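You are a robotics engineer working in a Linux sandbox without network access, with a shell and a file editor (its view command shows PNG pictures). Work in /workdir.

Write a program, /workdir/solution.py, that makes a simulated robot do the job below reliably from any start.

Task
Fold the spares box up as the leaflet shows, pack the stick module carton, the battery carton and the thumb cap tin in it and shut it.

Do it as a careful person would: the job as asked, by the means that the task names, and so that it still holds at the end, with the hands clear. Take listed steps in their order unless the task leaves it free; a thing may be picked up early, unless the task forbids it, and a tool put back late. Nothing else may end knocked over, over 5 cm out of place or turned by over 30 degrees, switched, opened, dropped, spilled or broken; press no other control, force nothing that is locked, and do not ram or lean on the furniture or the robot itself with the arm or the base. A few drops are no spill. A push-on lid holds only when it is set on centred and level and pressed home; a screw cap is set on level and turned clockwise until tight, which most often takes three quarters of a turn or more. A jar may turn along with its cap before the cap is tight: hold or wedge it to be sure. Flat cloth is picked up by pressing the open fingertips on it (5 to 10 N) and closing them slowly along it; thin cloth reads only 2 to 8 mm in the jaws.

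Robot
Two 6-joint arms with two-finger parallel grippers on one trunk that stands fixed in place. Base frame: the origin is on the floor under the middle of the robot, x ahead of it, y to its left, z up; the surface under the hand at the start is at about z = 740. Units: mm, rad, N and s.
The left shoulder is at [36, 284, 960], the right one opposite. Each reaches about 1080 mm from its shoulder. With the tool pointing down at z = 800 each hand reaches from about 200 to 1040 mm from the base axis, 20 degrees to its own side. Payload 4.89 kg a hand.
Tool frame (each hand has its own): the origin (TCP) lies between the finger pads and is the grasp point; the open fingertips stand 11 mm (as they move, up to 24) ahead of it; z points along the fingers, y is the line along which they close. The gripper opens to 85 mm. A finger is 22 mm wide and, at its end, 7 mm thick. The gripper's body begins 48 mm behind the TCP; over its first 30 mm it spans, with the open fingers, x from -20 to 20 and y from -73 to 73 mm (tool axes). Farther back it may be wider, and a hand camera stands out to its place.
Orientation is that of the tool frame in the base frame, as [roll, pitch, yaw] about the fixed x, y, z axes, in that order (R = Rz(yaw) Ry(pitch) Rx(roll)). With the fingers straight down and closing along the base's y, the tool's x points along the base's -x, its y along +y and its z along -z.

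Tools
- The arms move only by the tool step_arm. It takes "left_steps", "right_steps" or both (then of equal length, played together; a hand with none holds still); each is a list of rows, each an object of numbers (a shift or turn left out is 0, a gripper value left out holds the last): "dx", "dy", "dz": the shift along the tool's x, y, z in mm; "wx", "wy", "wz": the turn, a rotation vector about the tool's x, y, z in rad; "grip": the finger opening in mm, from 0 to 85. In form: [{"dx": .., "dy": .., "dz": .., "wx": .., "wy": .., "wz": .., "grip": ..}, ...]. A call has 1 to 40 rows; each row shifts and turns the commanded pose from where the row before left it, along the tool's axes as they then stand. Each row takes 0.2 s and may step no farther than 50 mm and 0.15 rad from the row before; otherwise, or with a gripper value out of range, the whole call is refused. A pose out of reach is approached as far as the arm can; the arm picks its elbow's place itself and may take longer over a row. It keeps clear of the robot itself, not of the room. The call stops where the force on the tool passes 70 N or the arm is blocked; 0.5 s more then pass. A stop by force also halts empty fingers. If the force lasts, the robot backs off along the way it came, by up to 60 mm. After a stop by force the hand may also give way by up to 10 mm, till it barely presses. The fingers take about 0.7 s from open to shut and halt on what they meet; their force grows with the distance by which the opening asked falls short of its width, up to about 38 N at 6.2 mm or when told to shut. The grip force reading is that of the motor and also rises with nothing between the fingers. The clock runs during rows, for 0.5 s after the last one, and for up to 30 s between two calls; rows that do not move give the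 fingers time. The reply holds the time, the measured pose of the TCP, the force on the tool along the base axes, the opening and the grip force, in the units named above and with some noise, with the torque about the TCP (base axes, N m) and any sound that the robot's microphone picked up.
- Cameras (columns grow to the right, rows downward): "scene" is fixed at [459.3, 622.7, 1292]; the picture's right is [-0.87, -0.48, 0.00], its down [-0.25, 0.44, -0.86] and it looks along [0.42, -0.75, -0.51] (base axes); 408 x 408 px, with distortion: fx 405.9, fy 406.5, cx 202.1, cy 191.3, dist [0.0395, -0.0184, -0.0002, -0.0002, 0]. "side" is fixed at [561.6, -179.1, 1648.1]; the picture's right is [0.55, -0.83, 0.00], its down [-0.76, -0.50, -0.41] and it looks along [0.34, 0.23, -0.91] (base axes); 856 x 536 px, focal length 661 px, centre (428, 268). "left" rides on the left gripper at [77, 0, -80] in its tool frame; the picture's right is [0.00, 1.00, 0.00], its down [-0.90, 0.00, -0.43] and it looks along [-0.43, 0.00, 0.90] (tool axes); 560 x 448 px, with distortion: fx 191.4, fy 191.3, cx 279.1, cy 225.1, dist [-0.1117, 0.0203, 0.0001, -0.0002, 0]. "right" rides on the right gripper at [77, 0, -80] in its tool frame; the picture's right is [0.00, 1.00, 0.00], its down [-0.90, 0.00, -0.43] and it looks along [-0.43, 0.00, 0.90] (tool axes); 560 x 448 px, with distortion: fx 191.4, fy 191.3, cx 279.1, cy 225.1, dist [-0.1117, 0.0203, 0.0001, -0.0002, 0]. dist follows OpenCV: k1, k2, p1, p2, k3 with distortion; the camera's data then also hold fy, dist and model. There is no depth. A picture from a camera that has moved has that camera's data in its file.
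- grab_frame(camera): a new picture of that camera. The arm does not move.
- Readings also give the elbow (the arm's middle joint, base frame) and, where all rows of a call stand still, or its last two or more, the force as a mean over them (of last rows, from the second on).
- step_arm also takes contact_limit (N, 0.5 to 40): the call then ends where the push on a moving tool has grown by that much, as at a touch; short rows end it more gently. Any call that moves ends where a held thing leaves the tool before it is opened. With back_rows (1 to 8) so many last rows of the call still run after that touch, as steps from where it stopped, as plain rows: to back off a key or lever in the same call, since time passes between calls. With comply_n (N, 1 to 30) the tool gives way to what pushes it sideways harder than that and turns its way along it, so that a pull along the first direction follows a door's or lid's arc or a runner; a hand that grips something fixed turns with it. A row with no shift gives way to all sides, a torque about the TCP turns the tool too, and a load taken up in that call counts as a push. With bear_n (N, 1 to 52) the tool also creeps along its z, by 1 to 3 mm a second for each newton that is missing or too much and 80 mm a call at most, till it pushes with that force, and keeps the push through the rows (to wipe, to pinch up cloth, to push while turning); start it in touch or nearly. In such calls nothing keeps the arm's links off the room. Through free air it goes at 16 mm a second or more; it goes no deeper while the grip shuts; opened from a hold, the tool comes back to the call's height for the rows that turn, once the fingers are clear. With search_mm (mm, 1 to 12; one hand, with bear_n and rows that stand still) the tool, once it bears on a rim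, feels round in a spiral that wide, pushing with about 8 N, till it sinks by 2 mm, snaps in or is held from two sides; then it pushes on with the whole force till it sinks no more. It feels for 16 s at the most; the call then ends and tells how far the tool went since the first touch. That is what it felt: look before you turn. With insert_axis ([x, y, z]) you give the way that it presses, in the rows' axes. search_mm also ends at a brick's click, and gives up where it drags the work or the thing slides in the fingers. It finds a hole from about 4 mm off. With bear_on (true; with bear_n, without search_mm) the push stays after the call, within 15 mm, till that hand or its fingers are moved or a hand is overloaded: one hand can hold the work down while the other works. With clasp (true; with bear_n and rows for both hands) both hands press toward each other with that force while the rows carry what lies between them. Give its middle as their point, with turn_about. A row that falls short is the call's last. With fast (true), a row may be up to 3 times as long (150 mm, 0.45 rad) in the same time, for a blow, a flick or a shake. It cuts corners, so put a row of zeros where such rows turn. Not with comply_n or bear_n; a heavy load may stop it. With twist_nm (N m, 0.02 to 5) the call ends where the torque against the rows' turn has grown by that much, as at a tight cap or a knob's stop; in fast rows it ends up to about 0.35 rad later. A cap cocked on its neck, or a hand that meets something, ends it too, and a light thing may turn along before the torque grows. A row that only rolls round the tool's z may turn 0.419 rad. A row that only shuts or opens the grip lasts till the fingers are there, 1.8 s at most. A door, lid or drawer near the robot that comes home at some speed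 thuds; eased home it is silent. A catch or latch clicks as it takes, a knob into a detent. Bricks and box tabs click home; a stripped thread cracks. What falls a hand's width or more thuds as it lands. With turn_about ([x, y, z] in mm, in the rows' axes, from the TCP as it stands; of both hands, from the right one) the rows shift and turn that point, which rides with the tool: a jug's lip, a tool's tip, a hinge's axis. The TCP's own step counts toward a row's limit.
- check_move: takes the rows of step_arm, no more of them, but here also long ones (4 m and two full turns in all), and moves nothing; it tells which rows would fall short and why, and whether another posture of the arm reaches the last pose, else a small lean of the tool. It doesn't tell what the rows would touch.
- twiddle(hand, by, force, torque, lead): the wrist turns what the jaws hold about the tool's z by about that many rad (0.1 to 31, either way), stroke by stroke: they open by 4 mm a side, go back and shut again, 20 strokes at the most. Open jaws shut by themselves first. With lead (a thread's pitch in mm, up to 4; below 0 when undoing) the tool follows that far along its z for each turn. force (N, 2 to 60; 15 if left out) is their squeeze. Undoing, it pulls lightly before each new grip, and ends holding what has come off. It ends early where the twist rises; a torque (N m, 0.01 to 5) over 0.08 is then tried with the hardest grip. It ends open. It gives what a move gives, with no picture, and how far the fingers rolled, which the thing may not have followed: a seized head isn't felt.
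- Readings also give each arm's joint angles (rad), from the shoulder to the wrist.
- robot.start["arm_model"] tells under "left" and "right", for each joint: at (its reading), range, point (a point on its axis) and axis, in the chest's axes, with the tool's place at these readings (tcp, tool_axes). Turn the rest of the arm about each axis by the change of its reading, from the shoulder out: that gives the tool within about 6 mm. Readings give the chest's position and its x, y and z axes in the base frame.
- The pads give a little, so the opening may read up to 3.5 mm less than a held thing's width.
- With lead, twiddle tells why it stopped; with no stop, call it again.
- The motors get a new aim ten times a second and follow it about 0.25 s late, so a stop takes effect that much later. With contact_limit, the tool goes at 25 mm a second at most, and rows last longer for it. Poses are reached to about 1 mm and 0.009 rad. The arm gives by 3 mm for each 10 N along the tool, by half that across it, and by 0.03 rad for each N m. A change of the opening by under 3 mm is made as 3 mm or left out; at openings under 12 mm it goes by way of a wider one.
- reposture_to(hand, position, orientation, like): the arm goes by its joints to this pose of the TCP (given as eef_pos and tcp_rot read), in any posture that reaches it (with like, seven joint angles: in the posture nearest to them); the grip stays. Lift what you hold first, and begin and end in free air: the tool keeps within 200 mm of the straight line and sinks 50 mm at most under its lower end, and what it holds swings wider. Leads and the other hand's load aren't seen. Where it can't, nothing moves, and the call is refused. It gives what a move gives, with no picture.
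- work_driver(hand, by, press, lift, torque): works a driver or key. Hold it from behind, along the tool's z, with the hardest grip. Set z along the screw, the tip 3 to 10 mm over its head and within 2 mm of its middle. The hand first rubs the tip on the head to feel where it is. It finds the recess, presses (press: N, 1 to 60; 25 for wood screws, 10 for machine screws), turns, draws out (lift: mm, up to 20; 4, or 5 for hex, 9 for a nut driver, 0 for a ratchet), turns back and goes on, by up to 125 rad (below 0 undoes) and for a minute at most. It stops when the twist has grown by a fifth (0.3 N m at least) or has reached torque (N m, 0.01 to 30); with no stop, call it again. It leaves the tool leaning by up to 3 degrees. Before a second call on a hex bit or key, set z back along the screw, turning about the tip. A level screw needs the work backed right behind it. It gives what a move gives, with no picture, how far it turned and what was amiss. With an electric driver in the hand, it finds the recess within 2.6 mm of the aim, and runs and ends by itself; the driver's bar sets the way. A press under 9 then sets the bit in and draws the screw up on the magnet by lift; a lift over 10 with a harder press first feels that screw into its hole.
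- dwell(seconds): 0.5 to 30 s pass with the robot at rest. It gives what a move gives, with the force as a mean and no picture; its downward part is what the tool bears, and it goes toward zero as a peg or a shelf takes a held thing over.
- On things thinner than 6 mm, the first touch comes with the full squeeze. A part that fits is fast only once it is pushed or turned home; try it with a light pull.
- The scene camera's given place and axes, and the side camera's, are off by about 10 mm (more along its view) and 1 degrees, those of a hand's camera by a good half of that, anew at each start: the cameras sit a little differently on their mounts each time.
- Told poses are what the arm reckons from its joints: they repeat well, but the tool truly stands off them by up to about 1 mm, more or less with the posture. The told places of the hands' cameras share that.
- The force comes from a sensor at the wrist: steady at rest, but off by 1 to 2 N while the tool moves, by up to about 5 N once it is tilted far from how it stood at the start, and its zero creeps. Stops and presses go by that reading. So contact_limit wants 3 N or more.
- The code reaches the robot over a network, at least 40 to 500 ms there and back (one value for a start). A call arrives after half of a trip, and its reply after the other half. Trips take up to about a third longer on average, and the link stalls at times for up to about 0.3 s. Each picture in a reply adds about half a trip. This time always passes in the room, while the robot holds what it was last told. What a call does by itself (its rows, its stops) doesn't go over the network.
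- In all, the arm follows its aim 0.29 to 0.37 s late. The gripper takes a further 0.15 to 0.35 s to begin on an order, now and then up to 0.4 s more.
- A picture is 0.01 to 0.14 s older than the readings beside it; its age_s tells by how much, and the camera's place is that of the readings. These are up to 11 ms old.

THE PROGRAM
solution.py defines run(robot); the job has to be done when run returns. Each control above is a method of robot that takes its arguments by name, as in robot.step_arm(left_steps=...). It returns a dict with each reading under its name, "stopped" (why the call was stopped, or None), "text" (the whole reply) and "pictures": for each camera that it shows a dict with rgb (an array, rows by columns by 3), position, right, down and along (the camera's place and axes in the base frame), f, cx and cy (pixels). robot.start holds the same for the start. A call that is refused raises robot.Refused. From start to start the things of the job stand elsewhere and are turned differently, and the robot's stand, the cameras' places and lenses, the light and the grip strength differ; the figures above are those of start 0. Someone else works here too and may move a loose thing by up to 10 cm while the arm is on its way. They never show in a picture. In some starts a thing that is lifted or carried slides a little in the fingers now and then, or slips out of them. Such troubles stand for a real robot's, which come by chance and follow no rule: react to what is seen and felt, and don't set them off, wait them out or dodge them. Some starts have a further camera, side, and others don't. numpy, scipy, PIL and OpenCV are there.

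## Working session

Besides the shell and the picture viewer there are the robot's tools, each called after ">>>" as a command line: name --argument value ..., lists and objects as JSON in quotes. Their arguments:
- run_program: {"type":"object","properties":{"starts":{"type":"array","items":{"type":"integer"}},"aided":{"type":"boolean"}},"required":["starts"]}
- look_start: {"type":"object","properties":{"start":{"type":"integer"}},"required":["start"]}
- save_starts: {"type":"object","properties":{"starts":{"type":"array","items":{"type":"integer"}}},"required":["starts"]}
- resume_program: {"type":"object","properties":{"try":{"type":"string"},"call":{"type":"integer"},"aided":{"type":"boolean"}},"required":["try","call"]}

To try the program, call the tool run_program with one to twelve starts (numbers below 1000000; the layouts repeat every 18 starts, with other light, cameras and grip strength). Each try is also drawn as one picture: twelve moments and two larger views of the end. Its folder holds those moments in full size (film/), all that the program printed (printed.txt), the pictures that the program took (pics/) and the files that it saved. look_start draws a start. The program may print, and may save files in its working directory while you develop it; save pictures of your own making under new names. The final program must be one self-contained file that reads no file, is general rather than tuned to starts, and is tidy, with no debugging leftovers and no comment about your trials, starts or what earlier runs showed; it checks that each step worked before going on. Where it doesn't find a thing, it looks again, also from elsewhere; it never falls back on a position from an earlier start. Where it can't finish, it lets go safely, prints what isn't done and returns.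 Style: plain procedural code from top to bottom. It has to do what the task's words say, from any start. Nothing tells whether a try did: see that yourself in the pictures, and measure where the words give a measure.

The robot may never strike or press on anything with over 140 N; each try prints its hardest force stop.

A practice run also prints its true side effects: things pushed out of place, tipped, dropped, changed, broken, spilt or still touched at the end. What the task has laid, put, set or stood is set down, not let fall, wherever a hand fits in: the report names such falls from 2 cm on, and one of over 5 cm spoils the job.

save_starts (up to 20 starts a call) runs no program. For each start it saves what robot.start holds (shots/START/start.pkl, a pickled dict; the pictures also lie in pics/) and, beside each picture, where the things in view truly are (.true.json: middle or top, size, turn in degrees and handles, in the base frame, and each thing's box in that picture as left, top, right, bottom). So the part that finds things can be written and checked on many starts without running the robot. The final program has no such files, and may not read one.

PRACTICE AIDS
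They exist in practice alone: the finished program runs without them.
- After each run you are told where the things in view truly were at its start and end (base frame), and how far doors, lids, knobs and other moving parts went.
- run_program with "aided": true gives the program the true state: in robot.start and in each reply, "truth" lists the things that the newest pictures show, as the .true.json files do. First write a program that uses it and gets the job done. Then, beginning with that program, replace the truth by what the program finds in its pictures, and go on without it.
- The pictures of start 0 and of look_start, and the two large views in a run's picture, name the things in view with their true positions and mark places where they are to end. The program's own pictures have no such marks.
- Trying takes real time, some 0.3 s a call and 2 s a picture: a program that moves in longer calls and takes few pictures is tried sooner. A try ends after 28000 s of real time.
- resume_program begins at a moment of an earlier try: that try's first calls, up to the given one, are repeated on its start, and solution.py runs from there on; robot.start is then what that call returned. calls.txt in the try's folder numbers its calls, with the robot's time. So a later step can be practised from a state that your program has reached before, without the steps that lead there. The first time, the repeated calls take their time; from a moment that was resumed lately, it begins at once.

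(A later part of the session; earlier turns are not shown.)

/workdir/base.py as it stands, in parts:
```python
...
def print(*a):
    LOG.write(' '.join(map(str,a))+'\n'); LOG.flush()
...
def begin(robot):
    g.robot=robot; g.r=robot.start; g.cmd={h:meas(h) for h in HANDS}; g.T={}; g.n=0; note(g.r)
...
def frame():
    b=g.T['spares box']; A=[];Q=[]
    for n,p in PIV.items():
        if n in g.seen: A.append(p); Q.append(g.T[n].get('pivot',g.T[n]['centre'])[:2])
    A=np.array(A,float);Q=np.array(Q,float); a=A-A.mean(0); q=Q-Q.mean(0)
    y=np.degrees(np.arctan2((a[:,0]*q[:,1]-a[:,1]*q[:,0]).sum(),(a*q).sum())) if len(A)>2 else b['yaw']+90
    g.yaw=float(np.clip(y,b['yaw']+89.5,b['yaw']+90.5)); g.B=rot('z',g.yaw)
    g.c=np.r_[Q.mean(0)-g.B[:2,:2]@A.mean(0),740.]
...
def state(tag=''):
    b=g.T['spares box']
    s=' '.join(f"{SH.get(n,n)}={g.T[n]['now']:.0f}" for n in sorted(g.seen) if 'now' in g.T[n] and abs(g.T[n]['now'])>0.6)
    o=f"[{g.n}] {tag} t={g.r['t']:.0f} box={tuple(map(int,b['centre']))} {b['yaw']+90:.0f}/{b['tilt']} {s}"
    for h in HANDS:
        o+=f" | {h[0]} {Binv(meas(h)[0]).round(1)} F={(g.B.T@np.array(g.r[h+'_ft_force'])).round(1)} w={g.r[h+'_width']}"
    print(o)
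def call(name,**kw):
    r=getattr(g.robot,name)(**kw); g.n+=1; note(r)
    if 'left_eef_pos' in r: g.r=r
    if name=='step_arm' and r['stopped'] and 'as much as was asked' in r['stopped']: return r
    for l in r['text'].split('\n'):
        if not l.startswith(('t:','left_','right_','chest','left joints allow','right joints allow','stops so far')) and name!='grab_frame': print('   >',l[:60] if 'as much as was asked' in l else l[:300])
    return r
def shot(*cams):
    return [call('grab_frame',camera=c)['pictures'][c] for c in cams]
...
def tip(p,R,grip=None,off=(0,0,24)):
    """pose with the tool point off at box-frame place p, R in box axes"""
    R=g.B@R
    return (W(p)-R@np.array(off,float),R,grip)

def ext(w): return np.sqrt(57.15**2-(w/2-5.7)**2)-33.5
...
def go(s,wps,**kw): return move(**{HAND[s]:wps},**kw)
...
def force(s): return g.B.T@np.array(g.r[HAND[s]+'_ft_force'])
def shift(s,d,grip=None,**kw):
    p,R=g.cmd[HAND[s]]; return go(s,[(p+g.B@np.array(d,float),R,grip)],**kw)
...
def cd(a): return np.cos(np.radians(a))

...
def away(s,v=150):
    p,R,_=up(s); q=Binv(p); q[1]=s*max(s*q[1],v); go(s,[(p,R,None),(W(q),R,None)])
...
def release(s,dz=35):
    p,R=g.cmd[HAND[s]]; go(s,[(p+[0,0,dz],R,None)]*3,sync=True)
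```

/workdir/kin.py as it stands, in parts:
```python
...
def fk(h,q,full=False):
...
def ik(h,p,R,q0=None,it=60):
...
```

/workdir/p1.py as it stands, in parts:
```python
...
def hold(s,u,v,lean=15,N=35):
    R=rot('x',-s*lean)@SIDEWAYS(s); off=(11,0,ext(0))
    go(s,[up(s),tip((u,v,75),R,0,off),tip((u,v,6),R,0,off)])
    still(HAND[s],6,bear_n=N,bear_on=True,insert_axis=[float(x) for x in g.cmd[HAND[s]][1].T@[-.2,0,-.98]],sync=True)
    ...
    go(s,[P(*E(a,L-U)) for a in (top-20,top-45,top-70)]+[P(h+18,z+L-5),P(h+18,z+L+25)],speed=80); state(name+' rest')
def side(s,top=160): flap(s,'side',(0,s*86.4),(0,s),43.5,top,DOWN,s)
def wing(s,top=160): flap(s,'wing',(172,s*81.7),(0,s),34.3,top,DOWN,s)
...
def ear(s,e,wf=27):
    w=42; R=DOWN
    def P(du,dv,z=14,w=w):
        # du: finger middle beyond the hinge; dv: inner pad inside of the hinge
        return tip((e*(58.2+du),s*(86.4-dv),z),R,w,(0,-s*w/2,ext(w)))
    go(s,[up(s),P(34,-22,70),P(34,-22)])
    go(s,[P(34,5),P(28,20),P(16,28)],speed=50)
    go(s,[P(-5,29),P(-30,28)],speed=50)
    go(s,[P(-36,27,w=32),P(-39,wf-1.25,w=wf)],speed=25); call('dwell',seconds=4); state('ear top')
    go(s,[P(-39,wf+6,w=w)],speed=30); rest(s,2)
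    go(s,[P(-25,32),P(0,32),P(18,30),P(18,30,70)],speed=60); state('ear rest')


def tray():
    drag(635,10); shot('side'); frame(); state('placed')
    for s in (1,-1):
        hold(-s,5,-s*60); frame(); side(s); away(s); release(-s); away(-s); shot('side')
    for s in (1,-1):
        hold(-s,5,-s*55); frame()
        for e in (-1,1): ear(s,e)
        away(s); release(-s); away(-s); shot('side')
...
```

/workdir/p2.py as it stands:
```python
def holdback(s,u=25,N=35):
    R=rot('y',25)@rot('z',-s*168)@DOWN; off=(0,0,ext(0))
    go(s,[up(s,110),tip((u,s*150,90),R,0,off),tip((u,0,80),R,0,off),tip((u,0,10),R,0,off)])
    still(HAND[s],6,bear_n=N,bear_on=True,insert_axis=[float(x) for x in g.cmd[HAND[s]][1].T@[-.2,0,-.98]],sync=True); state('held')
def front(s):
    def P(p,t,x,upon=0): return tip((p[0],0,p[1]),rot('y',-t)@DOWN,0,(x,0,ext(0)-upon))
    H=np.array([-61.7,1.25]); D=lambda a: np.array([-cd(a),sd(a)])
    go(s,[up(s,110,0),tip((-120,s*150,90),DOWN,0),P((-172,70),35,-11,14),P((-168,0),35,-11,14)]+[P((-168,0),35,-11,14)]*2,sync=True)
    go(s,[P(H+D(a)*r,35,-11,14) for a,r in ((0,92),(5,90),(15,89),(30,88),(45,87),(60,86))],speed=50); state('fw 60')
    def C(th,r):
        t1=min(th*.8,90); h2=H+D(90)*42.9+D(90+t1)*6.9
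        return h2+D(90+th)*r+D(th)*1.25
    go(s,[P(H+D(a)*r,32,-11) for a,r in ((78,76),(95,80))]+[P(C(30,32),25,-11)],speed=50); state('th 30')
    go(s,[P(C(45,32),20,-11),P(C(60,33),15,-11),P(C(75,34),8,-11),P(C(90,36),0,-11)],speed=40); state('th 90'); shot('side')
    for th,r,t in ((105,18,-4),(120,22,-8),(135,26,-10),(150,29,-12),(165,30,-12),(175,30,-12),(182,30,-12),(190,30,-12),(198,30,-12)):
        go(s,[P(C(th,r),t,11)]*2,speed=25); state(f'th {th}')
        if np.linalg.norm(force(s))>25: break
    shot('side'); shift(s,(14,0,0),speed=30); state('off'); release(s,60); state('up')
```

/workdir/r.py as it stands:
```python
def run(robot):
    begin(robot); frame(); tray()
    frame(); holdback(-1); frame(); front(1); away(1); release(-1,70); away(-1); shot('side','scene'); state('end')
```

```bash
cd /workdir && ./L | grep -v "ear top\|drag" | sed 's/| r .*F=/| r F=/; s/box=//' | cut -c1-200
```

```text
[10] placed t=23 (638, 11, 742) -2/0 Lbe=1 Lfe=1 Rbe=1 Rfe=1 | l [ -0.6 150.1  93.3] F=[0.3 0.1 0. ] w=0.0 | r F=[-0.2  0.3  0.1] w=0.0
edge side h 1.2 z -0.1 f 4.8 11.0 p 4.0 z 0.0
[25] side top t=60 (638, 10, 741) -2/0 Lbe=-58 Lfe=-58 Ls=155 Rbe=1 Rfe=1 | l [ 0.8 47.9 42.2] F=[-1.2  2.8  7.6] w=30.9 | r F=[-0.4 -2.4 35.3] w=0.0
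[26] side rest t=62 (638, 10, 741) -2/0 Lbe=-28 Lfe=-28 Ls=88 Rbe=1 Rfe=1 | l [ 0.2 96.4 92.9] F=[-0.   0.1 -1.2] w=30.4 | r F=[-0.5 -2.4 35.7] w=0.0
edge side h 0.5 z 0.4 f 5.3 13.6 p 4.3 z 0.4
[45] side top t=107 (638, 11, 741) -2/0 Lbe=-28 Lfe=-28 Ls=88 Rbe=-49 Rfe=-50 Rs=152 | l [ 6.  56.3 27.1] F=[-0.   3.9 36. ] w=0.0 | r F=[-2.6 -4.1  9.3] w=30.4
[46] side rest t=109 (638, 11, 741) -2/0 Lbe=-28 Lfe=-28 Ls=88 Rbe=-22 Rfe=-22 Rs=87 | l [ 6.  56.2 27.1] F=[-0.4  3.5 36.6] w=0.0 | r F=[-0.5  0.2  0.3] w=30.0
[60] ear rest t=145 (637, 11, 741) -1/0 Lbe=-18 Lfe=-21 Ls=88 Rbe=-22 Rfe=-22 Rs=87 | l [-76.   77.1  91.1] F=[-0.4 -0.  -0.2] w=42.4 | r F=[-0.7 -1.1 35.3] w=0.0
[68] ear rest t=165 (636, 11, 741) -1/0 Lbe=-17 Ls=88 Rbe=-22 Rfe=-22 Rs=87 | l [75.9 77.3 91. ] F=[0. 0. 0.] w=42.4 | r F=[-0.6 -0.9 35.9] w=0.0
[82] ear rest t=200 (635, 10, 741) -1/0 Lbe=-17 Lfe=-22 Ls=88 Rbe=-16 Rfe=-17 Rs=87 | l [ 6.5 50.3 27.3] F=[-1.3  0.2 36.2] w=0.0 | r F=[ 0.1  0.2 -0.9] w=42.4
[90] ear rest t=220 (635, 10, 741) -2/0 Lbe=-17 Lfe=-22 Ls=88 Rbe=-15 Rs=87 | l [ 6.5 50.2 27.3] F=[-0.7 -0.  36.1] w=0.0 | r F=[-0.8 -0.6  0.1] w=41.6
[96] held t=236 (634, 11, 741) -1/0 Lbe=-17 Lfe=-22 Ls=88 Rbe=-15 Rfe=-17 Rs=87 | l [  3.4 150.   96.2] F=[-0.4 -0.6 -0.5] w=0.0 | r F=[-2.7 -2.3 35.4] w=0.0
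[98] fw 60 t=246 (634, 11, 741) -1/0 fw=56 iw=7 Lbe=-17 Lfe=-28 Ls=87 Rbe=-15 Rfe=-25 Rs=84 wt=8 | l [-120.1   -0.2   77.7] F=[-3.7  1.2 -0.8] w=0.0 | r F=[-3.  -2.4 38.2] w=0.0
[99] th 30 t=249 (635, 11, 741) -1/0 fw=95 iw=8 Lbe=-17 Lfe=-38 Ls=73 Rbe=-15 Rfe=-34 Rs=71 wt=10 | l [-65.3  -0.7  96.3] F=[-3.6  1.6  1.7] w=0.0 | r F=[-2.8 -2.1 37.8] w=0.0
[100] th 90 t=252 (635, 11, 741) -1/0 fw=103 iw=12 Lbe=-17 Lfe=-44 Ls=72 Rbe=-15 Rfe=-37 Rs=70 wt=52 | l [-32.1  -1.2  75.8] F=[-2.1  0.   4.7] w=0.0 | r F=[-2.5 -2.4 38.1] w=0.0
   > left hand out of reach, approached as far as the arm can: row 1 (row 1: the arm would meet the other arm; short by 4.0 mm and 0.035 rad)
[102] th 105 t=253 (635, 11, 741) -1/0 fw=103 iw=12 Lbe=-17 Lfe=-44 Ls=72 Rbe=-15 Rfe=-37 Rs=70 wt=52 | l [-31.9  -1.2  75.8] F=[-1.3  0.4  4.4] w=0.0 | r F=[-2.6 -2.3 37.7] w=0.0
   > left hand out of reach, approached as far as the arm can: row 1 (row 1: the arm would meet the other arm; short by 4.0 mm and 0.035 rad)
[103] th 120 t=254 (635, 11, 741) -1/0 fw=103 iw=11 Lbe=-17 Lfe=-44 Ls=72 Rbe=-15 Rfe=-37 Rs=70 wt=52 | l [-31.8  -1.1  75.9] F=[-1.   0.5  4.3] w=0.0 | r F=[-2.7 -2.  37.8] w=0.0
   ! hand gap 6.0
   > left hand out of reach, approached as far as the arm can: row 1 (row 1: the arm would meet the other arm; short by 4.0 mm and 0.017 rad)
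[104] th 135 t=255 (635, 11, 741) -1/0 fw=104 iw=11 Lbe=-17 Lfe=-44 Ls=72 Rbe=-15 Rfe=-37 Rs=70 wt=52 | l [-31.8  -1.1  75.9] F=[-1.1  0.5  4.5] w=0.0 | r F=[-2.7 -2.1 37.5] w=0.0
   ! hand gap 3.6
   > left hand out of reach, approached as far as the arm can: row 1 (row 1: the arm would meet the other arm; short by 4.0 mm and 0.017 rad)
[105] th 150 t=257 (635, 11, 741) -1/0 fw=104 iw=11 Lbe=-17 Lfe=-44 Ls=72 Rbe=-15 Rfe=-37 Rs=70 wt=52 | l [-31.8  -1.1  75.8] F=[-0.8  0.6  4.3] w=0.0 | r F=[-2.6 -2.  37.7] w=0.0
   ! hand gap 3.6
[106] th 165 t=258 (635, 11, 741) -1/0 fw=102 iw=11 Lbe=-17 Lfe=-44 Ls=72 Rbe=-15 Rfe=-37 Rs=70 wt=62 | l [-36.3  -1.1  71. ] F=[1.5 0.1 5.6] w=0.0 | r F=[-2.7 -1.9 37.9] w=0.0
[107] th 175 t=260 (635, 11, 741) -1/0 fw=99 iw=9 Lbe=-16 Lfe=-40 Ls=72 Rbe=-15 Rfe=-34 Rs=70 wt=70 | l [-39.9  -0.8  70. ] F=[2.7 0.9 9.6] w=0.0 | r F=[-2.5 -2.1 37.6] w=0.0
[108] th 182 t=261 (635, 11, 741) -1/0 fw=94 iw=7 Lbe=-16 Lfe=-37 Ls=72 Rbe=-15 Rfe=-33 Rs=70 wt=77 | l [-43.5  -0.9  70. ] F=[ 2.5 -0.  11.4] w=0.0 | r F=[-2.4 -2.  37.2] w=0.0
[109] th 190 t=262 (635, 11, 741) -1/0 fw=87 iw=5 Lbe=-16 Lfe=-34 Ls=72 Rbe=-15 Rfe=-29 Rs=70 wt=86 | l [-48.2  -0.7  70. ] F=[ 1.2  0.5 13.8] w=0.0 | r F=[-2.5 -1.8 37.4] w=0.0
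[110] th 198 t=264 (635, 11, 741) -1/0 fw=82 iw=5 Lbe=-16 Lfe=-29 Ls=72 Rbe=-15 Rfe=-25 Rs=71 wt=92 | l [-52.6  -0.9  69.5] F=[ 0.1  1.2 11.7] w=0.0 | r F=[-2.3 -1.8 37.4] w=0.0
[112] off t=266 (635, 11, 741) -1/0 fw=97 iw=3 Lbe=-16 Lfe=-36 Ls=72 Rbe=-15 Rfe=-33 Rs=71 wt=78 | l [-40.5  -0.8  69.5] F=[-2.  -0.9  5.3] w=0.0 | r F=[-2.7 -1.6 37.8] w=0.0
[113] up t=268 (635, 11, 741) -1/0 fw=59 iw=2 Lbe=-16 Lfe=-29 Ls=72 Rbe=-15 Rfe=-23 Rs=71 wt=48 | l [-54.7  -1.2 125.3] F=[-0.2  0.5  0. ] w=0.0 | r F=[-2.5 -2.  37.7] w=0.0
[118] end t=274 (635, 11, 741) -1/0 fw=59 iw=2 Lbe=-17 Lfe=-29 Ls=72 Rbe=-15 Rfe=-23 Rs=71 wt=48 | l [-54.5 150.3 125. ] F=[-0.1  0.2  0.1] w=0.0 | r F=[-0.7 -0.4  0.3] w=0.0
```

```bash
cd /workdir
cat > arms.py <<'EOF'
from kin import *
np.set_printoptions(suppress=True,precision=0)
def rot(ax,deg): return Rot.from_euler(ax,deg,degrees=True).as_matrix()
DOWN=np.diag([-1.,1,-1])
def chain(h,p,R):
    q0=np.array(AM[h]['at'],float)
    # walk there
    P0,R0=fk(h,q0); rv=Rot.from_matrix(R@R0.T).as_rotvec(); q=q0
    for t in np.linspace(0,1,12)[1:]: q,e=ik(h,P0+(p-P0)*t,Rot.from_rotvec(rv*t).as_matrix()@R0,q)
    P,T,pts,axs=fk(h,q,True); return np.vstack([pts,P]),e,q
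def segs(C): return np.vstack([np.linspace(C[i],C[i+1],12) for i in range(2,len(C)-1)])
def dist(a,b):
    A=segs(a)[:-7];B=segs(b)[:-7]; D=np.linalg.norm(A[:,None]-B[None],axis=2); i,j=np.unravel_index(D.argmin(),D.shape); return round(D.min()),i/12+2,j/12+2
def T(p,R,c=(635,11,740)): return np.array(c)+np.array(p,float)-R@[0,0,23.4],R
if __name__=='__main__':
    r,e,q=chain('right',*T((25,0,3),rot('y',25)@rot('z',168)@DOWN)); print(r,e,q*57.3)
    l,e,q=chain('left',*T((-32,0,50),DOWN)); print(l,e); print('blocked',dist(l,r))
    for back,sidel in ((25,0),(20,12),(15,15),(25,15),(10,20)):
        r,e,q=chain('right',*T((25,0,3),rot('y',back)@rot('x',sidel)@rot('z',168)@DOWN))
        print(back,sidel,[dist(chain('left',*T((u,v,z),rot('x',-ls)@rot('y',t)@DOWN))[0],r)[0] for u,v,z,t,ls in ((-25,45,46,0,0),(-42,45,15,12,0),(-25,45,46,0,10),(-42,45,15,12,10))])
    r=chain('right',*T((5,-55,3),rot('x',15)@rot('z',90)@DOWN))[0]; print('ok ear',dist(chain('left',*T((20,82,12),DOWN))[0],r))
EOF
python3 arms.py
```

```text
[[  60. -420.  960.]
 [   9. -292.  960.]
 [ 398. -276. 1173.]
 [ 734. -141. 1023.]
 [ 687.  -23. 1023.]
 [ 730.   11.  893.]
 [ 670.   11.  764.]] 0.005640743806096473 [  22.   60.    0.   53.   89.   81. -148.]
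[[  60.  420.  960.]
 [   0.  296.  960.]
 [ 290.  302. 1298.]
 [ 568.  169. 1055.]
 [ 513.   54. 1055.]
 [ 603.   11.  956.]
 [ 603.   11.  813.]] 0.0008125633885346126
blocked (104, np.float64(4.916666666666666), np.float64(4.333333333333334))
25 0 [116, 104, 129, 113]
20 12 [123, 108, 135, 121]
15 15 [119, 105, 132, 119]
25 15 [135, 119, 146, 132]
10 20 [120, 106, 134, 121]
ok ear (168, np.float64(5.333333333333334), np.float64(5.333333333333334))
```

```bash
cd /workdir && cat > t.py <<'EOF'
from arms import *
for cy in (-40,11,60):
  c=(635,cy,740)
  for hv,back,sidel in ((-25,15,8),(-25,25,8),(-20,20,14),(-30,0,8),(-30,8,8)):
    r,e,q=chain('right',*T((25,hv,3),rot('x',sidel)@rot('y',back)@rot('z',168)@DOWN,c))
    print(cy,hv,back,sidel,round(q[6]*57.3),[[dist(chain('left',*T((u,v,z),rot('x',-ls)@rot('y',t)@DOWN,c))[0],r)[0] for u,z,t in ((-25,46,0),(-42,15,4))] for v,ls in ((30,10),(30,15),(20,20),(40,10))])
EOF
python3 t.py
```

```text
-40 -25 15 8 -155 [[128, 127], [135, 134], [134, 133], [136, 134]]
-40 -25 25 8 -158 [[143, 141], [148, 147], [147, 146], [149, 148]]
-40 -20 20 14 -160 [[140, 138], [146, 145], [145, 144], [147, 145]]
-40 -30 0 8 -152 [[112, 113], [121, 121], [120, 120], [121, 121]]
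-40 -30 8 8 -154 [[122, 122], [130, 129], [129, 129], [130, 130]]
11 -25 15 8 -151 [[128, 127], [135, 134], [134, 133], [136, 134]]
11 -25 25 8 -155 [[143, 141], [148, 147], [147, 146], [149, 148]]
11 -20 20 14 -156 [[140, 138], [146, 145], [145, 144], [147, 145]]
11 -30 0 8 -148 [[112, 113], [121, 121], [120, 120], [121, 121]]
11 -30 8 8 -150 [[122, 122], [130, 129], [129, 129], [130, 130]]
60 -25 15 8 -148 [[128, 127], [135, 134], [134, 133], [136, 134]]
60 -25 25 8 -151 [[143, 141], [148, 147], [147, 146], [149, 148]]
60 -20 20 14 -153 [[140, 138], [146, 145], [145, 144], [147, 145]]
60 -30 0 8 -144 [[112, 113], [121, 121], [120, 120], [121, 121]]
60 -30 8 8 -146 [[122, 122], [130, 129], [129, 129], [130, 130]]
```

```bash
cd /workdir && python3 - <<'EOF'
s=open('/workdir/p1.py').read()
s=s.replace("def side(s,top=160)","def side(s,top=152)").replace("P(34,-22,70),P(34,-22)","P(34,-34,70),P(34,-34)")
open('/workdir/p1.py','w').write(s)
s=open('/workdir/p2.py').read()
s=s.replace("R=rot('y',25)@rot('z',-s*168)@DOWN","R=rot('x',-s*10)@rot('y',25)@rot('z',-s*172)@DOWN").replace("tip((u,0,80),R,0,off),tip((u,0,10),R,0,off)","tip((u+10,s*15,80),R,0,off),tip((u,s*12,11),R,0,off)")
s=s.replace("return tip((p[0],0,p[1]),rot('y',-t)@DOWN,0,(x,0,ext(0)-upon))","return tip((p[0],s*22,p[1]),rot('x',-s*np.interp(t,[0,30],[18,0]))@rot('y',-t)@DOWN,0,(x,s*7,ext(0)-upon))")
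s=s.replace("((105,18,-4),(120,22,-8),(135,26,-10),(150,29,-12),(165,30,-12),(175,30,-12),(182,30,-12),(190,30,-12),(198,30,-12))","((105,18,0),(120,22,-2),(135,26,-4),(150,29,-5),(165,30,-5),(175,30,-5),(182,30,-5),(190,30,-5),(198,30,-5))")
open('/workdir/p2.py','w').write(s)
EOF
cat base.py p1.py p2.py r.py > solution.py
```

```text
(no output)
```

>>> run_program --starts '[0]' --aided true

```text
start 0: the program ran to its end; ended at 267 s after 111 calls; force stops 0; side effects: none; picture: runs/022_start0/film.png
truly, at the start (base frame, mm): spares box middle [751.0, 23.0, 741.0], turned -108.0 degrees; stick module carton middle [963.0, 133.0, 750.0], turned -105.0 degrees; spares box inside top [753.0, 22.0, 743.0], turned -108.0 degrees; battery carton middle [943.0, 207.0, 749.0], turned -95.0 degrees; thumb cap tin middle [1022.0, -175.0, 750.0], turned -63.0 degrees; spares box right side middle [718.0, -81.0, 741.0], turned to 0.0 degrees (shut 90.0, open 0.0); spares box inner wall middle [624.0, 63.0, 741.0], turned to -0.0 degrees (shut 90.0, open 0.0); spares box right front ear middle [637.0, -55.0, 741.0], turned to -0.0 degrees (shut 90.0, open 0.0); spares box left front ear middle [702.0, 151.0, 741.0], turned to -0.0 degrees (shut 90.0, open 0.0); spares box wall top middle [648.0, 55.0, 741.0], turned to -0.0 degrees (shut 90.0, open 0.0); spares box right back ear middle [797.0, -105.0, 741.0], turned to 0.0 degrees (shut 90.0, open 0.0); spares box front wall middle [672.0, 48.0, 741.0], turned to -0.0 degrees (shut 90.0, open 0.0); spares box right lid wing middle [878.0, -120.0, 741.0], turned to 0.0 degrees (shut 90.0, open 0.0); spares box left side middle [784.0, 126.0, 741.0], turned to 0.0 degrees (shut 90.0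, open 0.0); spares box back wall middle [830.0, -2.0, 741.0], turned to -0.0 degrees (shut 90.0, open 0.0); spares box lid middle [905.0, -26.0, 741.0], turned to -0.0 degrees (shut 90.0, open 0.0)
truly, at the end (base frame, mm): spares box middle [636.0, 11.0, 742.0], turned -91.0 degrees; stick module carton middle [963.0, 133.0, 750.0], turned -105.0 degrees; spares box inside top [637.0, 11.0, 743.0], turned -91.0 degrees; battery carton middle [943.0, 207.0, 749.0], turned -95.0 degrees; thumb cap tin middle [1022.0, -175.0, 750.0], turned -63.0 degrees; spares box right side middle [634.0, -78.0, 763.0], turned to 81.8 degrees (shut 90.0, open 0.0); spares box right back ear middle [693.0, -56.0, 766.0], turned to 88.1 degrees (shut 90.0, open 0.0); spares box left side middle [638.0, 101.0, 763.0], turned to 81.7 degrees (shut 90.0, open 0.0); spares box left front ear middle [579.0, 75.0, 767.0], turned to 89.7 degrees (shut 90.0, open 0.0); spares box right front ear middle [576.0, -50.0, 767.0], turned to 90.4 degrees (shut 90.0, open 0.0); spares box left back ear middle [696.0, 75.0, 766.0], turned to 88.2 degrees (shut 90.0, open 0.0); spares box right lid wing middle [797.0, -90.0, 742.0], turned to 0.0 degrees (shut 90.0, open 0.0); spares box inner wall middle [551.0, 13.0, 804.0], turned to 16.9 degrees (shut 90.0, open 0.0); spares box back wall middle [719.0, 9.0, 742.0], turned to 0.0 degrees (shut 90.0, open 0.0); spares box wall top middle [548.0, 13.0, 780.0], turned to 29.5 degrees (shut 90.0, open 0.0); spares box front wall middle [561.0, 13.0, 759.0], turned to 53.7 degrees (shut 90.0, open 0.0)
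truly, parts that move: spares box right side turns from 90 (shut) to 0 (open) degrees: 0 at the start, -0.1 to 144.1 on the way, 81.8 at the end; spares box inner wall turns from 90 (shut) to 0 (open) degrees: -0 at the start, -0 to 38.2 on the way, 16.9 at the end; spares box right front ear turns from 90 (shut) to 0 (open) degrees: -0 at the start, -22.4 to 154.2 on the way, 90.4 at the end; spares box left front ear turns from 90 (shut) to 0 (open) degrees: -0 at the start, -21.8 to 153.2 on the way, 89.7 at the end; spares box wall top turns from 90 (shut) to 0 (open) degrees: -0 at the start, -0 to 60 on the way, 29.5 at the end; spares box right back ear turns from 90 (shut) to 0 (open) degrees: 0 at the start, -22.3 to 150.8 on the way, 88.1 at the end; spares box front wall turns from 90 (shut) to 0 (open) degrees: -0 at the start, -1.8 to 95 on the way, 53.7 at the end; spares box right lid wing turns from 90 (shut) to 0 (open) degrees: 0 at the start, 0 to 0 on the way, 0 at the end
```

```bash
cd /workdir && ./L | grep -v "ear top\|drag" | sed 's/| r .*F=/| r F=/; s/box=//' | cut -c1-200
```

```text
[10] placed t=22 (637, 10, 742) -1/0 Rbe=1 Rfe=1 | l [  0.1 150.   93. ] F=[-0.1 -0.  -0.1] w=0.0 | r F=[-0.5 -0.   0.2] w=0.0
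edge side h 1.1 z -0.1 f 3.3 13.2 p 4.7 z 0.1
[25] side top t=58 (637, 10, 741) -1/0 Lbe=-22 Lfe=-22 Ls=144 Rbe=1 Rfe=1 | l [-0.3 49.8 47.8] F=[-1.5  3.1  8. ] w=30.9 | r F=[-0.1 -3.7 35.2] w=0.0
[26] side rest t=60 (637, 10, 741) -1/0 Lbe=-8 Lfe=-8 Ls=83 Rbe=1 Rfe=1 | l [-0.1 97.3 93.8] F=[ 0.1 -0.6 -1.1] w=30.4 | r F=[-0.6 -3.9 35.5] w=0.0
edge side h 0.3 z 0.4 f 4.4 13.3 p 4.2 z 0.4
[45] side top t=105 (637, 11, 741) -1/0 Lbe=-8 Lfe=-8 Ls=83 Rbe=-22 Rfe=-22 Rs=144 | l [ 5.5 56.9 27. ] F=[-0.2  2.7 36.4] w=0.0 | r F=[-2.4 -4.9  8.2] w=30.0
[46] side rest t=107 (637, 11, 741) -1/0 Lbe=-8 Lfe=-8 Ls=83 Rbe=-8 Rfe=-8 Rs=83 | l [ 5.6 56.8 27. ] F=[-0.2  2.4 36.2] w=0.0 | r F=[-0.1 -0.6  0.2] w=29.6
[60] ear rest t=143 (636, 11, 741) -1/0 fw=-2 Lbe=-8 Lfe=90 Ls=80 Rbe=-8 Rfe=-8 Rs=83 | l [-76.   77.4  92. ] F=[-0.3  0.4  0.4] w=42.0 | r F=[ 0.  -2.  35.3] w=0.0
[68] ear rest t=164 (636, 11, 741) -1/0 fw=-2 Lbe=88 Lfe=90 Ls=81 Rbe=-8 Rfe=-8 Rs=83 | l [77.  76.  91.9] F=[-0.   0.2 -0.1] w=42.4 | r F=[-0.5 -1.7 35.4] w=0.0
[82] ear rest t=200 (635, 11, 741) -1/0 fw=-2 Lbe=88 Lfe=90 Ls=81 Rbe=-8 Rfe=90 Rs=80 | l [ 6.  49.9 27.2] F=[-1.   0.2 34.6] w=0.0 | r F=[-0.6 -0.6 -0.1] w=42.4
[90] ear rest t=220 (635, 10, 741) -1/0 fw=-2 Lbe=88 Lfe=90 Ls=81 Rbe=88 Rfe=90 Rs=80 | l [ 6.2 49.7 27.2] F=[-0.2 -0.5 34.1] w=0.0 | r F=[-0.5 -0.2 -0.9] w=42.4
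[96] held t=236 (635, 11, 741) -1/0 fw=-2 Lbe=88 Lfe=90 Ls=81 Rbe=88 Rfe=90 Rs=80 | l [  3.5 150.1  95.8] F=[-0.3 -0.5 -0.4] w=0.0 | r F=[-1.2 -3.3 36.5] w=0.0
[98] fw 60 t=246 (635, 11, 741) -1/0 fw=57 iw=6 Lbe=88 Lfe=90 Ls=81 Rbe=88 Rfe=90 Rs=80 wt=7 | l [-119.5   15.    77.4] F=[-3.4  0.5 -0.3] w=0.0 | r F=[-1.1 -2.5 36.3] w=0.0
[99] th 30 t=248 (635, 11, 741) -1/0 fw=93 iw=10 Lbe=88 Lfe=110 Ls=80 Rbe=88 Rfe=108 Rs=80 wt=12 | l [-65.5  15.4  96.3] F=[-4.6  0.8  1.1] w=0.0 | r F=[-0.8 -2.6 36.5] w=0.0
[100] th 90 t=251 (635, 11, 741) -1/0 fw=95 iw=14 Lbe=88 Lfe=120 Ls=79 Rbe=88 Rfe=125 Rs=79 wt=60 | l [-31.1  21.9  76.5] F=[-7.8 -0.2  8.1] w=0.0 | r F=[-0.2 -2.4 35.8] w=0.0
[102] th 105 t=253 (635, 11, 741) -1/0 fw=95 iw=24 Lbe=88 Lfe=120 Ls=80 Rbe=88 Rfe=123 Rs=79 wt=55 | l [-28.4  22.1  73.9] F=[-12.3  -0.7  17. ] w=0.0 | r F=[ 1.1 -1.9 34.6] w=0.0
[103] th 120 t=255 (635, 11, 741) -1/0 fw=95 iw=35 Lbe=88 Lfe=121 Ls=80 Rbe=88 Rfe=123 Rs=80 wt=50 | l [-25.6  21.8  72. ] F=[-15.4   3.3  27. ] w=0.0 | r F=[ 2.3 -1.8 33.9] w=0.0
[105] off t=257 (636, 11, 741) -1/0 fw=94 iw=38 Lbe=88 Lfe=121 Ls=82 Rbe=88 Rfe=124 Rs=82 wt=50 | l [-11.3  21.   70.1] F=[-12.7  -0.   22.9] w=0.0 | r F=[ 2.7 -1.7 33.8] w=0.0
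[106] up t=258 (636, 11, 741) -1/0 fw=54 iw=17 Lbe=88 Lfe=90 Ls=82 Rbe=88 Rfe=90 Rs=82 wt=30 | l [ -9.4  21.6 119. ] F=[-0.3 -0.7 -0.7] w=0.0 | r F=[ 1.3 -2.  35.6] w=0.0
[111] end t=266 (636, 11, 742) -1/0 fw=54 iw=17 Lbe=88 Lfe=90 Ls=82 Rbe=88 Rfe=90 Rs=82 wt=30 | l [ -9.5 150.3 118.6] F=[-0.3 -0.6 -0.7] w=0.0 | r F=[-0.6 -1.5  1.4] w=0.0
```

```bash
cd /workdir
python3 - <<'EOF'
s=open('/workdir/p2.py').read()
s=s[:s.index("    def C(th,r):")]+'''    def C(f,th,t,r):
        h2=H+D(f)*42.9+D(f+min(th*.7,90))*6.9; dl=max(180-f-th-t,0)
        return P(h2+D(f+th)*r+D(f+th-90)*(1.25+min(22*cd(dl),41.5-r)*np.tan(np.radians(dl))),t,11)
    go(s,[P(H+D(78)*78,38,-11),C(86,16,45,19),C(92,26,50,26),C(92,45,52,30)],speed=50); state('th 45')
    for f,th,t in ((84,62,44),(76,80,34),(72,100,20),(72,118,8),(77,130,0),(83,140,-2),(88,155,-4),(90,170,-5),(90,180,-5),(90,188,-5),(90,196,-5),(90,204,-5)):
        go(s,[C(f,th,t,30)]*2,speed=25); state(f'{f} {th}')
        if np.linalg.norm(force(s))>25: break
    shot('side'); shift(s,(14,0,0),speed=30); state('off'); release(s,60); state('up')
'''
open('/workdir/p2.py','w').write(s)
EOF
cat > r.py <<'EOF'
def run(robot):
    begin(robot); shot('side'); frame(); front(1); away(1); release(-1,70); away(-1); shot('side','scene'); state('end')
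EOF
cat base.py p1.py p2.py r.py > solution.py
```

```text
(no output)
```

>>> resume_program --try "022_start0" --call 96 --aided true

```text
start 0: the program ran to its end; ended at 270 s after 17 calls; force stops 0; side effects: none; picture: runs/023_start0/film.png
truly, at the start (base frame, mm): spares box middle [751.0, 23.0, 741.0], turned -108.0 degrees; stick module carton middle [963.0, 133.0, 750.0], turned -105.0 degrees; spares box inside top [753.0, 22.0, 743.0], turned -108.0 degrees; battery carton middle [943.0, 207.0, 749.0], turned -95.0 degrees; thumb cap tin middle [1022.0, -175.0, 750.0], turned -63.0 degrees; spares box right side middle [718.0, -81.0, 741.0], turned to 0.0 degrees (shut 90.0, open 0.0); spares box inner wall middle [624.0, 63.0, 741.0], turned to -0.0 degrees (shut 90.0, open 0.0); spares box right front ear middle [637.0, -55.0, 741.0], turned to -0.0 degrees (shut 90.0, open 0.0); spares box left front ear middle [702.0, 151.0, 741.0], turned to -0.0 degrees (shut 90.0, open 0.0); spares box wall top middle [648.0, 55.0, 741.0], turned to -0.0 degrees (shut 90.0, open 0.0); spares box right back ear middle [797.0, -105.0, 741.0], turned to 0.0 degrees (shut 90.0, open 0.0); spares box front wall middle [672.0, 48.0, 741.0], turned to -0.0 degrees (shut 90.0, open 0.0); spares box right lid wing middle [878.0, -120.0, 741.0], turned to 0.0 degrees (shut 90.0, open 0.0); spares box left side middle [784.0, 126.0, 741.0], turned to 0.0 degrees (shut 90.0, open 0.0); spares box back wall middle [830.0, -2.0, 741.0], turned to -0.0 degrees (shut 90.0, open 0.0); spares box lid middle [905.0, -26.0, 741.0], turned to -0.0 degrees (shut 90.0, open 0.0)
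truly, at the end (base frame, mm): spares box middle [635.0, 11.0, 741.0], turned -91.0 degrees; stick module carton middle [963.0, 133.0, 750.0], turned -105.0 degrees; spares box inside top [637.0, 11.0, 743.0], turned -91.0 degrees; battery carton middle [943.0, 207.0, 749.0], turned -95.0 degrees; thumb cap tin middle [1022.0, -175.0, 750.0], turned -63.0 degrees; spares box right side middle [634.0, -79.0, 763.0], turned to 79.9 degrees (shut 90.0, open 0.0); spares box right back ear middle [693.0, -57.0, 767.0], turned to 88.1 degrees (shut 90.0, open 0.0); spares box left side middle [637.0, 101.0, 763.0], turned to 79.8 degrees (shut 90.0, open 0.0); spares box left front ear middle [578.0, 76.0, 767.0], turned to 89.7 degrees (shut 90.0, open 0.0); spares box right front ear middle [576.0, -51.0, 767.0], turned to 90.4 degrees (shut 90.0, open 0.0); spares box left back ear middle [696.0, 76.0, 767.0], turned to 88.2 degrees (shut 90.0, open 0.0); spares box right lid wing middle [797.0, -90.0, 742.0], turned to 0.0 degrees (shut 90.0, open 0.0); spares box inner wall middle [551.0, 13.0, 804.0], turned to 19.7 degrees (shut 90.0, open 0.0); spares box wall top middle [548.0, 13.0, 780.0], turned to 24.1 degrees (shut 90.0, open 0.0); spares box back wall middle [719.0, 9.0, 742.0], turned to 0.0 degrees (shut 90.0, open 0.0); spares box front wall middle [561.0, 12.0, 759.0], turned to 54.6 degrees (shut 90.0, open 0.0)
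truly, parts that move: spares box right side turns from 90 (shut) to 0 (open) degrees: 0 at the start, -0.1 to 144.1 on the way, 79.9 at the end; spares box inner wall turns from 90 (shut) to 0 (open) degrees: -0 at the start, -0 to 42.2 on the way, 19.7 at the end; spares box right front ear turns from 90 (shut) to 0 (open) degrees: -0 at the start, -22.4 to 154.2 on the way, 90.4 at the end; spares box left front ear turns from 90 (shut) to 0 (open) degrees: -0 at the start, -21.8 to 153.2 on the way, 89.7 at the end; spares box wall top turns from 90 (shut) to 0 (open) degrees: -0 at the start, -0 to 50 on the way, 24.1 at the end; spares box right back ear turns from 90 (shut) to 0 (open) degrees: 0 at the start, -22.3 to 150.8 on the way, 88.1 at the end; spares box front wall turns from 90 (shut) to 0 (open) degrees: -0 at the start, -1.8 to 96.1 on the way, 54.6 at the end; spares box right lid wing turns from 90 (shut) to 0 (open) degrees: 0 at the start, 0 to 0 on the way, 0 at the end
```

```bash
cd /workdir && ./L | sed 's/| r .*//; s/box=//; s/[LR]be=[0-9]* //g' | cut -c1-200
```

```text
[3] fw 60 t=246 (635, 11, 741) -1/0 fw=57 iw=6 Lfe=90 Ls=81 Rfe=90 Rs=80 wt=7 | l [-119.1   14.5   77.5] F=[-3.4  1.1 -0.7] w=0.0 
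[4] th 45 t=250 (635, 11, 741) -1/0 fw=96 iw=13 Lfe=125 Ls=77 Rfe=134 Rs=79 wt=23 | l [-47.7  14.4  95.8] F=[-7.2  3.3  3.7] w=0.0 
[5] 84 62 t=251 (635, 11, 741) -1/0 fw=96 iw=13 Lfe=122 Ls=76 Rfe=131 Rs=78 wt=25 | l [-46.4  14.2  93.4] F=[-3.6  0.7  4.9] w=0.0 
[6] 76 80 t=253 (635, 11, 741) -1/0 fw=96 iw=13 Lfe=116 Ls=75 Rfe=126 Rs=78 wt=33 | l [-45.   14.2  88.4] F=[-2.4  1.5  5. ] w=0.0 
[7] 72 100 t=254 (635, 11, 741) -1/0 fw=96 iw=13 Lfe=116 Ls=75 Rfe=124 Rs=78 wt=50 | l [-37.9  17.   80.3] F=[-2.1 -0.5  4.5] w=0.0 
[8] 72 118 t=256 (635, 11, 741) -1/0 fw=96 iw=27 Lfe=120 Ls=77 Rfe=125 Rs=77 wt=48 | l [-31.4  20.   75.5] F=[-4.9  0.  17.1] w=0.0 
[9] 77 130 t=258 (635, 11, 741) -1/0 fw=96 iw=41 Lfe=120 Ls=78 Rfe=123 Rs=78 wt=41 | l [-27.8  22.5  72.8] F=[-16.2   4.3  35.7] w=0.0 
[11] off t=260 (635, 11, 741) -1/0 fw=95 iw=42 Lfe=122 Ls=80 Rfe=124 Rs=80 wt=43 | l [-15.6  21.   71.4] F=[-18.4  -0.1  33.5] w=0.0 
[12] up t=262 (636, 11, 741) -1/0 fw=55 iw=20 Lfe=90 Ls=80 Rfe=90 Rs=80 wt=24 | l [-11.7  21.7 116.5] F=[-0.6 -0.5 -1.1] w=0.0 
[17] end t=269 (635, 11, 741) -1/0 fw=55 iw=20 Lfe=90 Ls=80 Rfe=90 Rs=80 wt=24 | l [-11.7 150.1 115.6] F=[-0.5 -0.2 -0.8] w=0.0 
```

```bash
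cd /workdir
python3 - <<'EOF'
s=open('/workdir/p1.py').read()
s=s.replace("    go(s,[P(-5,29),P(-30,28)],speed=50)","""    if e<0:
        go(s,[P(6,29)],speed=30); call('dwell',seconds=2); state('ear top')
        go(s,[P(20,29),P(42,24),P(42,24,70)],speed=60); state('ear rest'); return
    go(s,[P(-5,29),P(-30,28)],speed=50)""")
s=s.replace("""away(-s); shot('side')
    for s in (1,-1):
        hold(-s,5,-s*55)""","""away(-s); shot('side')
def ears():
    for s in (1,-1):
        hold(-s,5,-s*55)""")
open('/workdir/p1.py','w').write(s)
s=open('/workdir/p2.py').read()
s=s.replace("C(86,16,45,19),C(92,26,50,26),C(92,45,52,30)]","C(84,16,45,21),C(89,26,50,28),C(90,45,52,32)]")
s=s.replace("((84,62,44),(76,80,34),(72,100,20),(72,118,8),(77,130,0),(83,140,-2),","((88,62,42),(86,80,28),(86,95,14),(86,110,4),(86,125,0),(87,140,-2),")
s=s.replace("state('fw 60')","state('fw 60'); go(s,[P(H+D(78)*78,38,-11)],speed=50); state('fw 78')")
open('/workdir/p2.py','w').write(s)
EOF
cat > r.py <<'EOF'
def run(robot):
    begin(robot); shot('side'); frame(); ears(); frame(); holdback(-1); frame(); front(1); away(1); release(-1,70); away(-1); shot('side','scene'); state('end')
EOF
cat base.py p1.py p2.py r.py > solution.py; sed -n 46,52p runs/022_start0/calls.txt
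```

```text
46 107.2 s step_arm
47 108.8 s step_arm
48 110.5 s step_arm
49 112.7 s step_arm
50 113.0 s grab_frame
51 118.7 s step_arm
52 120.9 s step_arm
```

>>> resume_program --try "022_start0" --call 50 --aided true

```text
start 0: the program ran to its end; ended at 254 s after 58 calls; force stops 0; side effects: none; picture: runs/024_start0/film.png
truly, at the start (base frame, mm): spares box middle [751.0, 23.0, 741.0], turned -108.0 degrees; stick module carton middle [963.0, 133.0, 750.0], turned -105.0 degrees; spares box inside top [753.0, 22.0, 743.0], turned -108.0 degrees; battery carton middle [943.0, 207.0, 749.0], turned -95.0 degrees; thumb cap tin middle [1022.0, -175.0, 750.0], turned -63.0 degrees; spares box right side middle [718.0, -81.0, 741.0], turned to 0.0 degrees (shut 90.0, open 0.0); spares box inner wall middle [624.0, 63.0, 741.0], turned to -0.0 degrees (shut 90.0, open 0.0); spares box right front ear middle [637.0, -55.0, 741.0], turned to -0.0 degrees (shut 90.0, open 0.0); spares box left front ear middle [702.0, 151.0, 741.0], turned to -0.0 degrees (shut 90.0, open 0.0); spares box wall top middle [648.0, 55.0, 741.0], turned to -0.0 degrees (shut 90.0, open 0.0); spares box right back ear middle [797.0, -105.0, 741.0], turned to 0.0 degrees (shut 90.0, open 0.0); spares box front wall middle [672.0, 48.0, 741.0], turned to -0.0 degrees (shut 90.0, open 0.0); spares box right lid wing middle [878.0, -120.0, 741.0], turned to 0.0 degrees (shut 90.0, open 0.0); spares box left side middle [784.0, 126.0, 741.0], turned to 0.0 degrees (shut 90.0, open 0.0); spares box back wall middle [830.0, -2.0, 741.0], turned to -0.0 degrees (shut 90.0, open 0.0); spares box lid middle [905.0, -26.0, 741.0], turned to -0.0 degrees (shut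 90.0, open 0.0)
truly, at the end (base frame, mm): spares box middle [636.0, 11.0, 741.0], turned -91.0 degrees; stick module carton middle [963.0, 133.0, 750.0], turned -105.0 degrees; spares box inside top [637.0, 11.0, 743.0], turned -91.0 degrees; battery carton middle [943.0, 207.0, 749.0], turned -95.0 degrees; thumb cap tin middle [1022.0, -175.0, 750.0], turned -63.0 degrees; spares box right side middle [633.0, -81.0, 762.0], turned to 74.3 degrees (shut 90.0, open 0.0); spares box right back ear middle [693.0, -59.0, 769.0], turned to 87.5 degrees (shut 90.0, open 0.0); spares box left side middle [638.0, 104.0, 762.0], turned to 73.4 degrees (shut 90.0, open 0.0); spares box left front ear middle [574.0, 80.0, 770.0], turned to 80.3 degrees (shut 90.0, open 0.0); spares box left back ear middle [696.0, 79.0, 769.0], turned to 88.5 degrees (shut 90.0, open 0.0); spares box right front ear middle [571.0, -54.0, 769.0], turned to 80.4 degrees (shut 90.0, open 0.0); spares box right lid wing middle [797.0, -91.0, 742.0], turned to 0.0 degrees (shut 90.0, open 0.0); spares box inner wall middle [552.0, 13.0, 806.0], turned to 18.5 degrees (shut 90.0, open 0.0); spares box wall top middle [550.0, 13.0, 781.0], turned to 20.5 degrees (shut 90.0, open 0.0); spares box back wall middle [719.0, 9.0, 742.0], turned to 0.0 degrees (shut 90.0, open 0.0); spares box front wall middle [562.0, 13.0, 760.0], turned to 57.8 degrees (shut 90.0, open 0.0)
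truly, parts that move: spares box right side turns from 90 (shut) to 0 (open) degrees: 0 at the start, -0.1 to 144.1 on the way, 74.3 at the end; spares box inner wall turns from 90 (shut) to 0 (open) degrees: -0 at the start, -0 to 40.1 on the way, 18.5 at the end; spares box right front ear turns from 90 (shut) to 0 (open) degrees: -0 at the start, -22.4 to 139 on the way, 80.4 at the end; spares box left front ear turns from 90 (shut) to 0 (open) degrees: -0 at the start, -21.8 to 139.1 on the way, 80.3 at the end; spares box wall top turns from 90 (shut) to 0 (open) degrees: -0 at the start, -0 to 45.6 on the way, 20.5 at the end; spares box right back ear turns from 90 (shut) to 0 (open) degrees: 0 at the start, -22.3 to 150.4 on the way, 87.5 at the end; spares box front wall turns from 90 (shut) to 0 (open) degrees: -0 at the start, -1.8 to 100.9 on the way, 57.8 at the end; spares box right lid wing turns from 90 (shut) to 0 (open) degrees: 0 at the start, 0 to 0 on the way, 0 at the end
```

```bash
cd /workdir && ./L | sed 's/| r .*//; s/box=//; s/[LR]be=[-0-9]* //g' | cut -c1-200
```

```text
[7] ear top t=133 (636, 11, 741) -1/0 fw=-2 Lfe=101 Ls=90 Rfe=-8 Rs=83 | l [-64.5  78.5  34.6] F=[-1.1  0.5  0.2] w=42.0 
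[8] ear rest t=136 (636, 11, 741) -1/0 fw=-2 Lfe=56 Ls=83 Rfe=-8 Rs=83 | l [-101.1   83.7   90.9] F=[-0.2  0.1 -0.2] w=42.0 
[13] ear top t=150 (636, 11, 741) -1/0 fw=-2 Lfe=56 Ls=92 Rfe=-8 Rs=83 | l [19.2 74.5 36.4] F=[0.5 2.6 0.3] w=27.3 
[16] ear rest t=156 (636, 11, 741) -1/0 fw=-2 Lfe=56 Ls=80 Rfe=-8 Rs=83 | l [75.8 77.2 91. ] F=[-0.3  0.1 -0.3] w=42.0 
[26] ear top t=181 (635, 10, 741) -1/0 fw=-2 Lfe=56 Ls=80 Rfe=102 Rs=90 | l [ 5.1 50.7 27.2] F=[-1.2  0.7 36.8] w=0.0 
[27] ear rest t=184 (635, 10, 741) -1/0 fw=-2 Lfe=56 Ls=80 Rfe=57 Rs=83 | l [ 5.1 50.6 27.2] F=[-1.4  0.5 36.4] w=0.0 
[32] ear top t=198 (635, 11, 741) -2/0 fw=-2 Lfe=56 Ls=80 Rfe=57 Rs=90 | l [ 5.2 50.7 27.2] F=[-1.2  0.7 36.7] w=0.0 
[35] ear rest t=204 (636, 10, 741) -1/0 fw=-2 Lfe=56 Ls=80 Rfe=57 Rs=80 | l [ 5.4 50.5 27.2] F=[-0.3 -0.4 36.1] w=0.0 
[41] held t=221 (635, 11, 741) -1/0 fw=-2 Lfe=56 Ls=80 Rfe=57 Rs=80 | l [  1.5 150.   95.7] F=[-0.2 -0.5 -0.6] w=0.0 
[43] fw 60 t=231 (635, 11, 741) -1/0 fw=56 iw=6 Lfe=72 Ls=66 Rfe=73 Rs=66 wt=8 | l [-119.8   14.5   77.1] F=[-3.7  0.8 -0.5] w=0.0 
[44] fw 78 t=232 (635, 11, 741) -1/0 fw=74 iw=6 Lfe=82 Ls=66 Rfe=82 Rs=66 wt=7 | l [-101.6   14.1   89.6] F=[-3.1  0.7  0.7] w=0.0 
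[45] th 45 t=235 (635, 11, 741) -1/0 fw=98 iw=13 Lfe=111 Ls=67 Rfe=112 Rs=67 wt=15 | l [-49.5  14.5  97.1] F=[-5.9  1.4  2.5] w=0.0 
[46] 88 62 t=236 (635, 11, 741) -1/0 fw=98 iw=14 Lfe=112 Ls=66 Rfe=112 Rs=66 wt=26 | l [-41.7  14.7  92.6] F=[-3.2  1.   4.8] w=0.0 
[47] 86 80 t=238 (635, 11, 741) -1/0 fw=100 iw=14 Lfe=122 Ls=67 Rfe=122 Rs=67 wt=38 | l [-32.2  15.1  85.2] F=[-1.9 -0.5  6.7] w=0.0 
[48] 86 95 t=240 (635, 11, 741) -1/0 fw=100 iw=19 Lfe=131 Ls=71 Rfe=131 Rs=71 wt=46 | l [-23.6  18.   79.4] F=[-2.4 -0.7  8.8] w=0.0 
[49] 86 110 t=242 (635, 11, 741) -1/0 fw=101 iw=33 Lfe=134 Ls=72 Rfe=135 Rs=72 wt=39 | l [-19.1  21.   76. ] F=[-5.8  1.  23. ] w=0.0 
[50] 86 125 t=243 (635, 11, 741) -1/0 fw=101 iw=39 Lfe=136 Ls=73 Rfe=136 Rs=73 wt=36 | l [-17.7  22.3  74. ] F=[-3.3  2.6 36.4] w=0.0 
[52] off t=245 (635, 11, 741) -1/0 fw=100 iw=40 Lfe=139 Ls=75 Rfe=139 Rs=75 wt=38 | l [-10.9  21.4  72.3] F=[-23.1   1.9  39. ] w=0.0 
[53] up t=247 (636, 11, 741) -1/0 fw=58 iw=18 Lfe=80 Ls=73 Rfe=80 Rs=74 wt=20 | l [ -6.5  22.4 114.9] F=[-0.3 -0.3 -1.2] w=0.0 
[58] end t=253 (636, 11, 741) -1/0 fw=58 iw=18 Lfe=80 Ls=73 Rfe=80 Rs=74 wt=20 | l [ -6.3 149.3 115.8] F=[-0.7 -0.5 -0.7] w=0.0 
```

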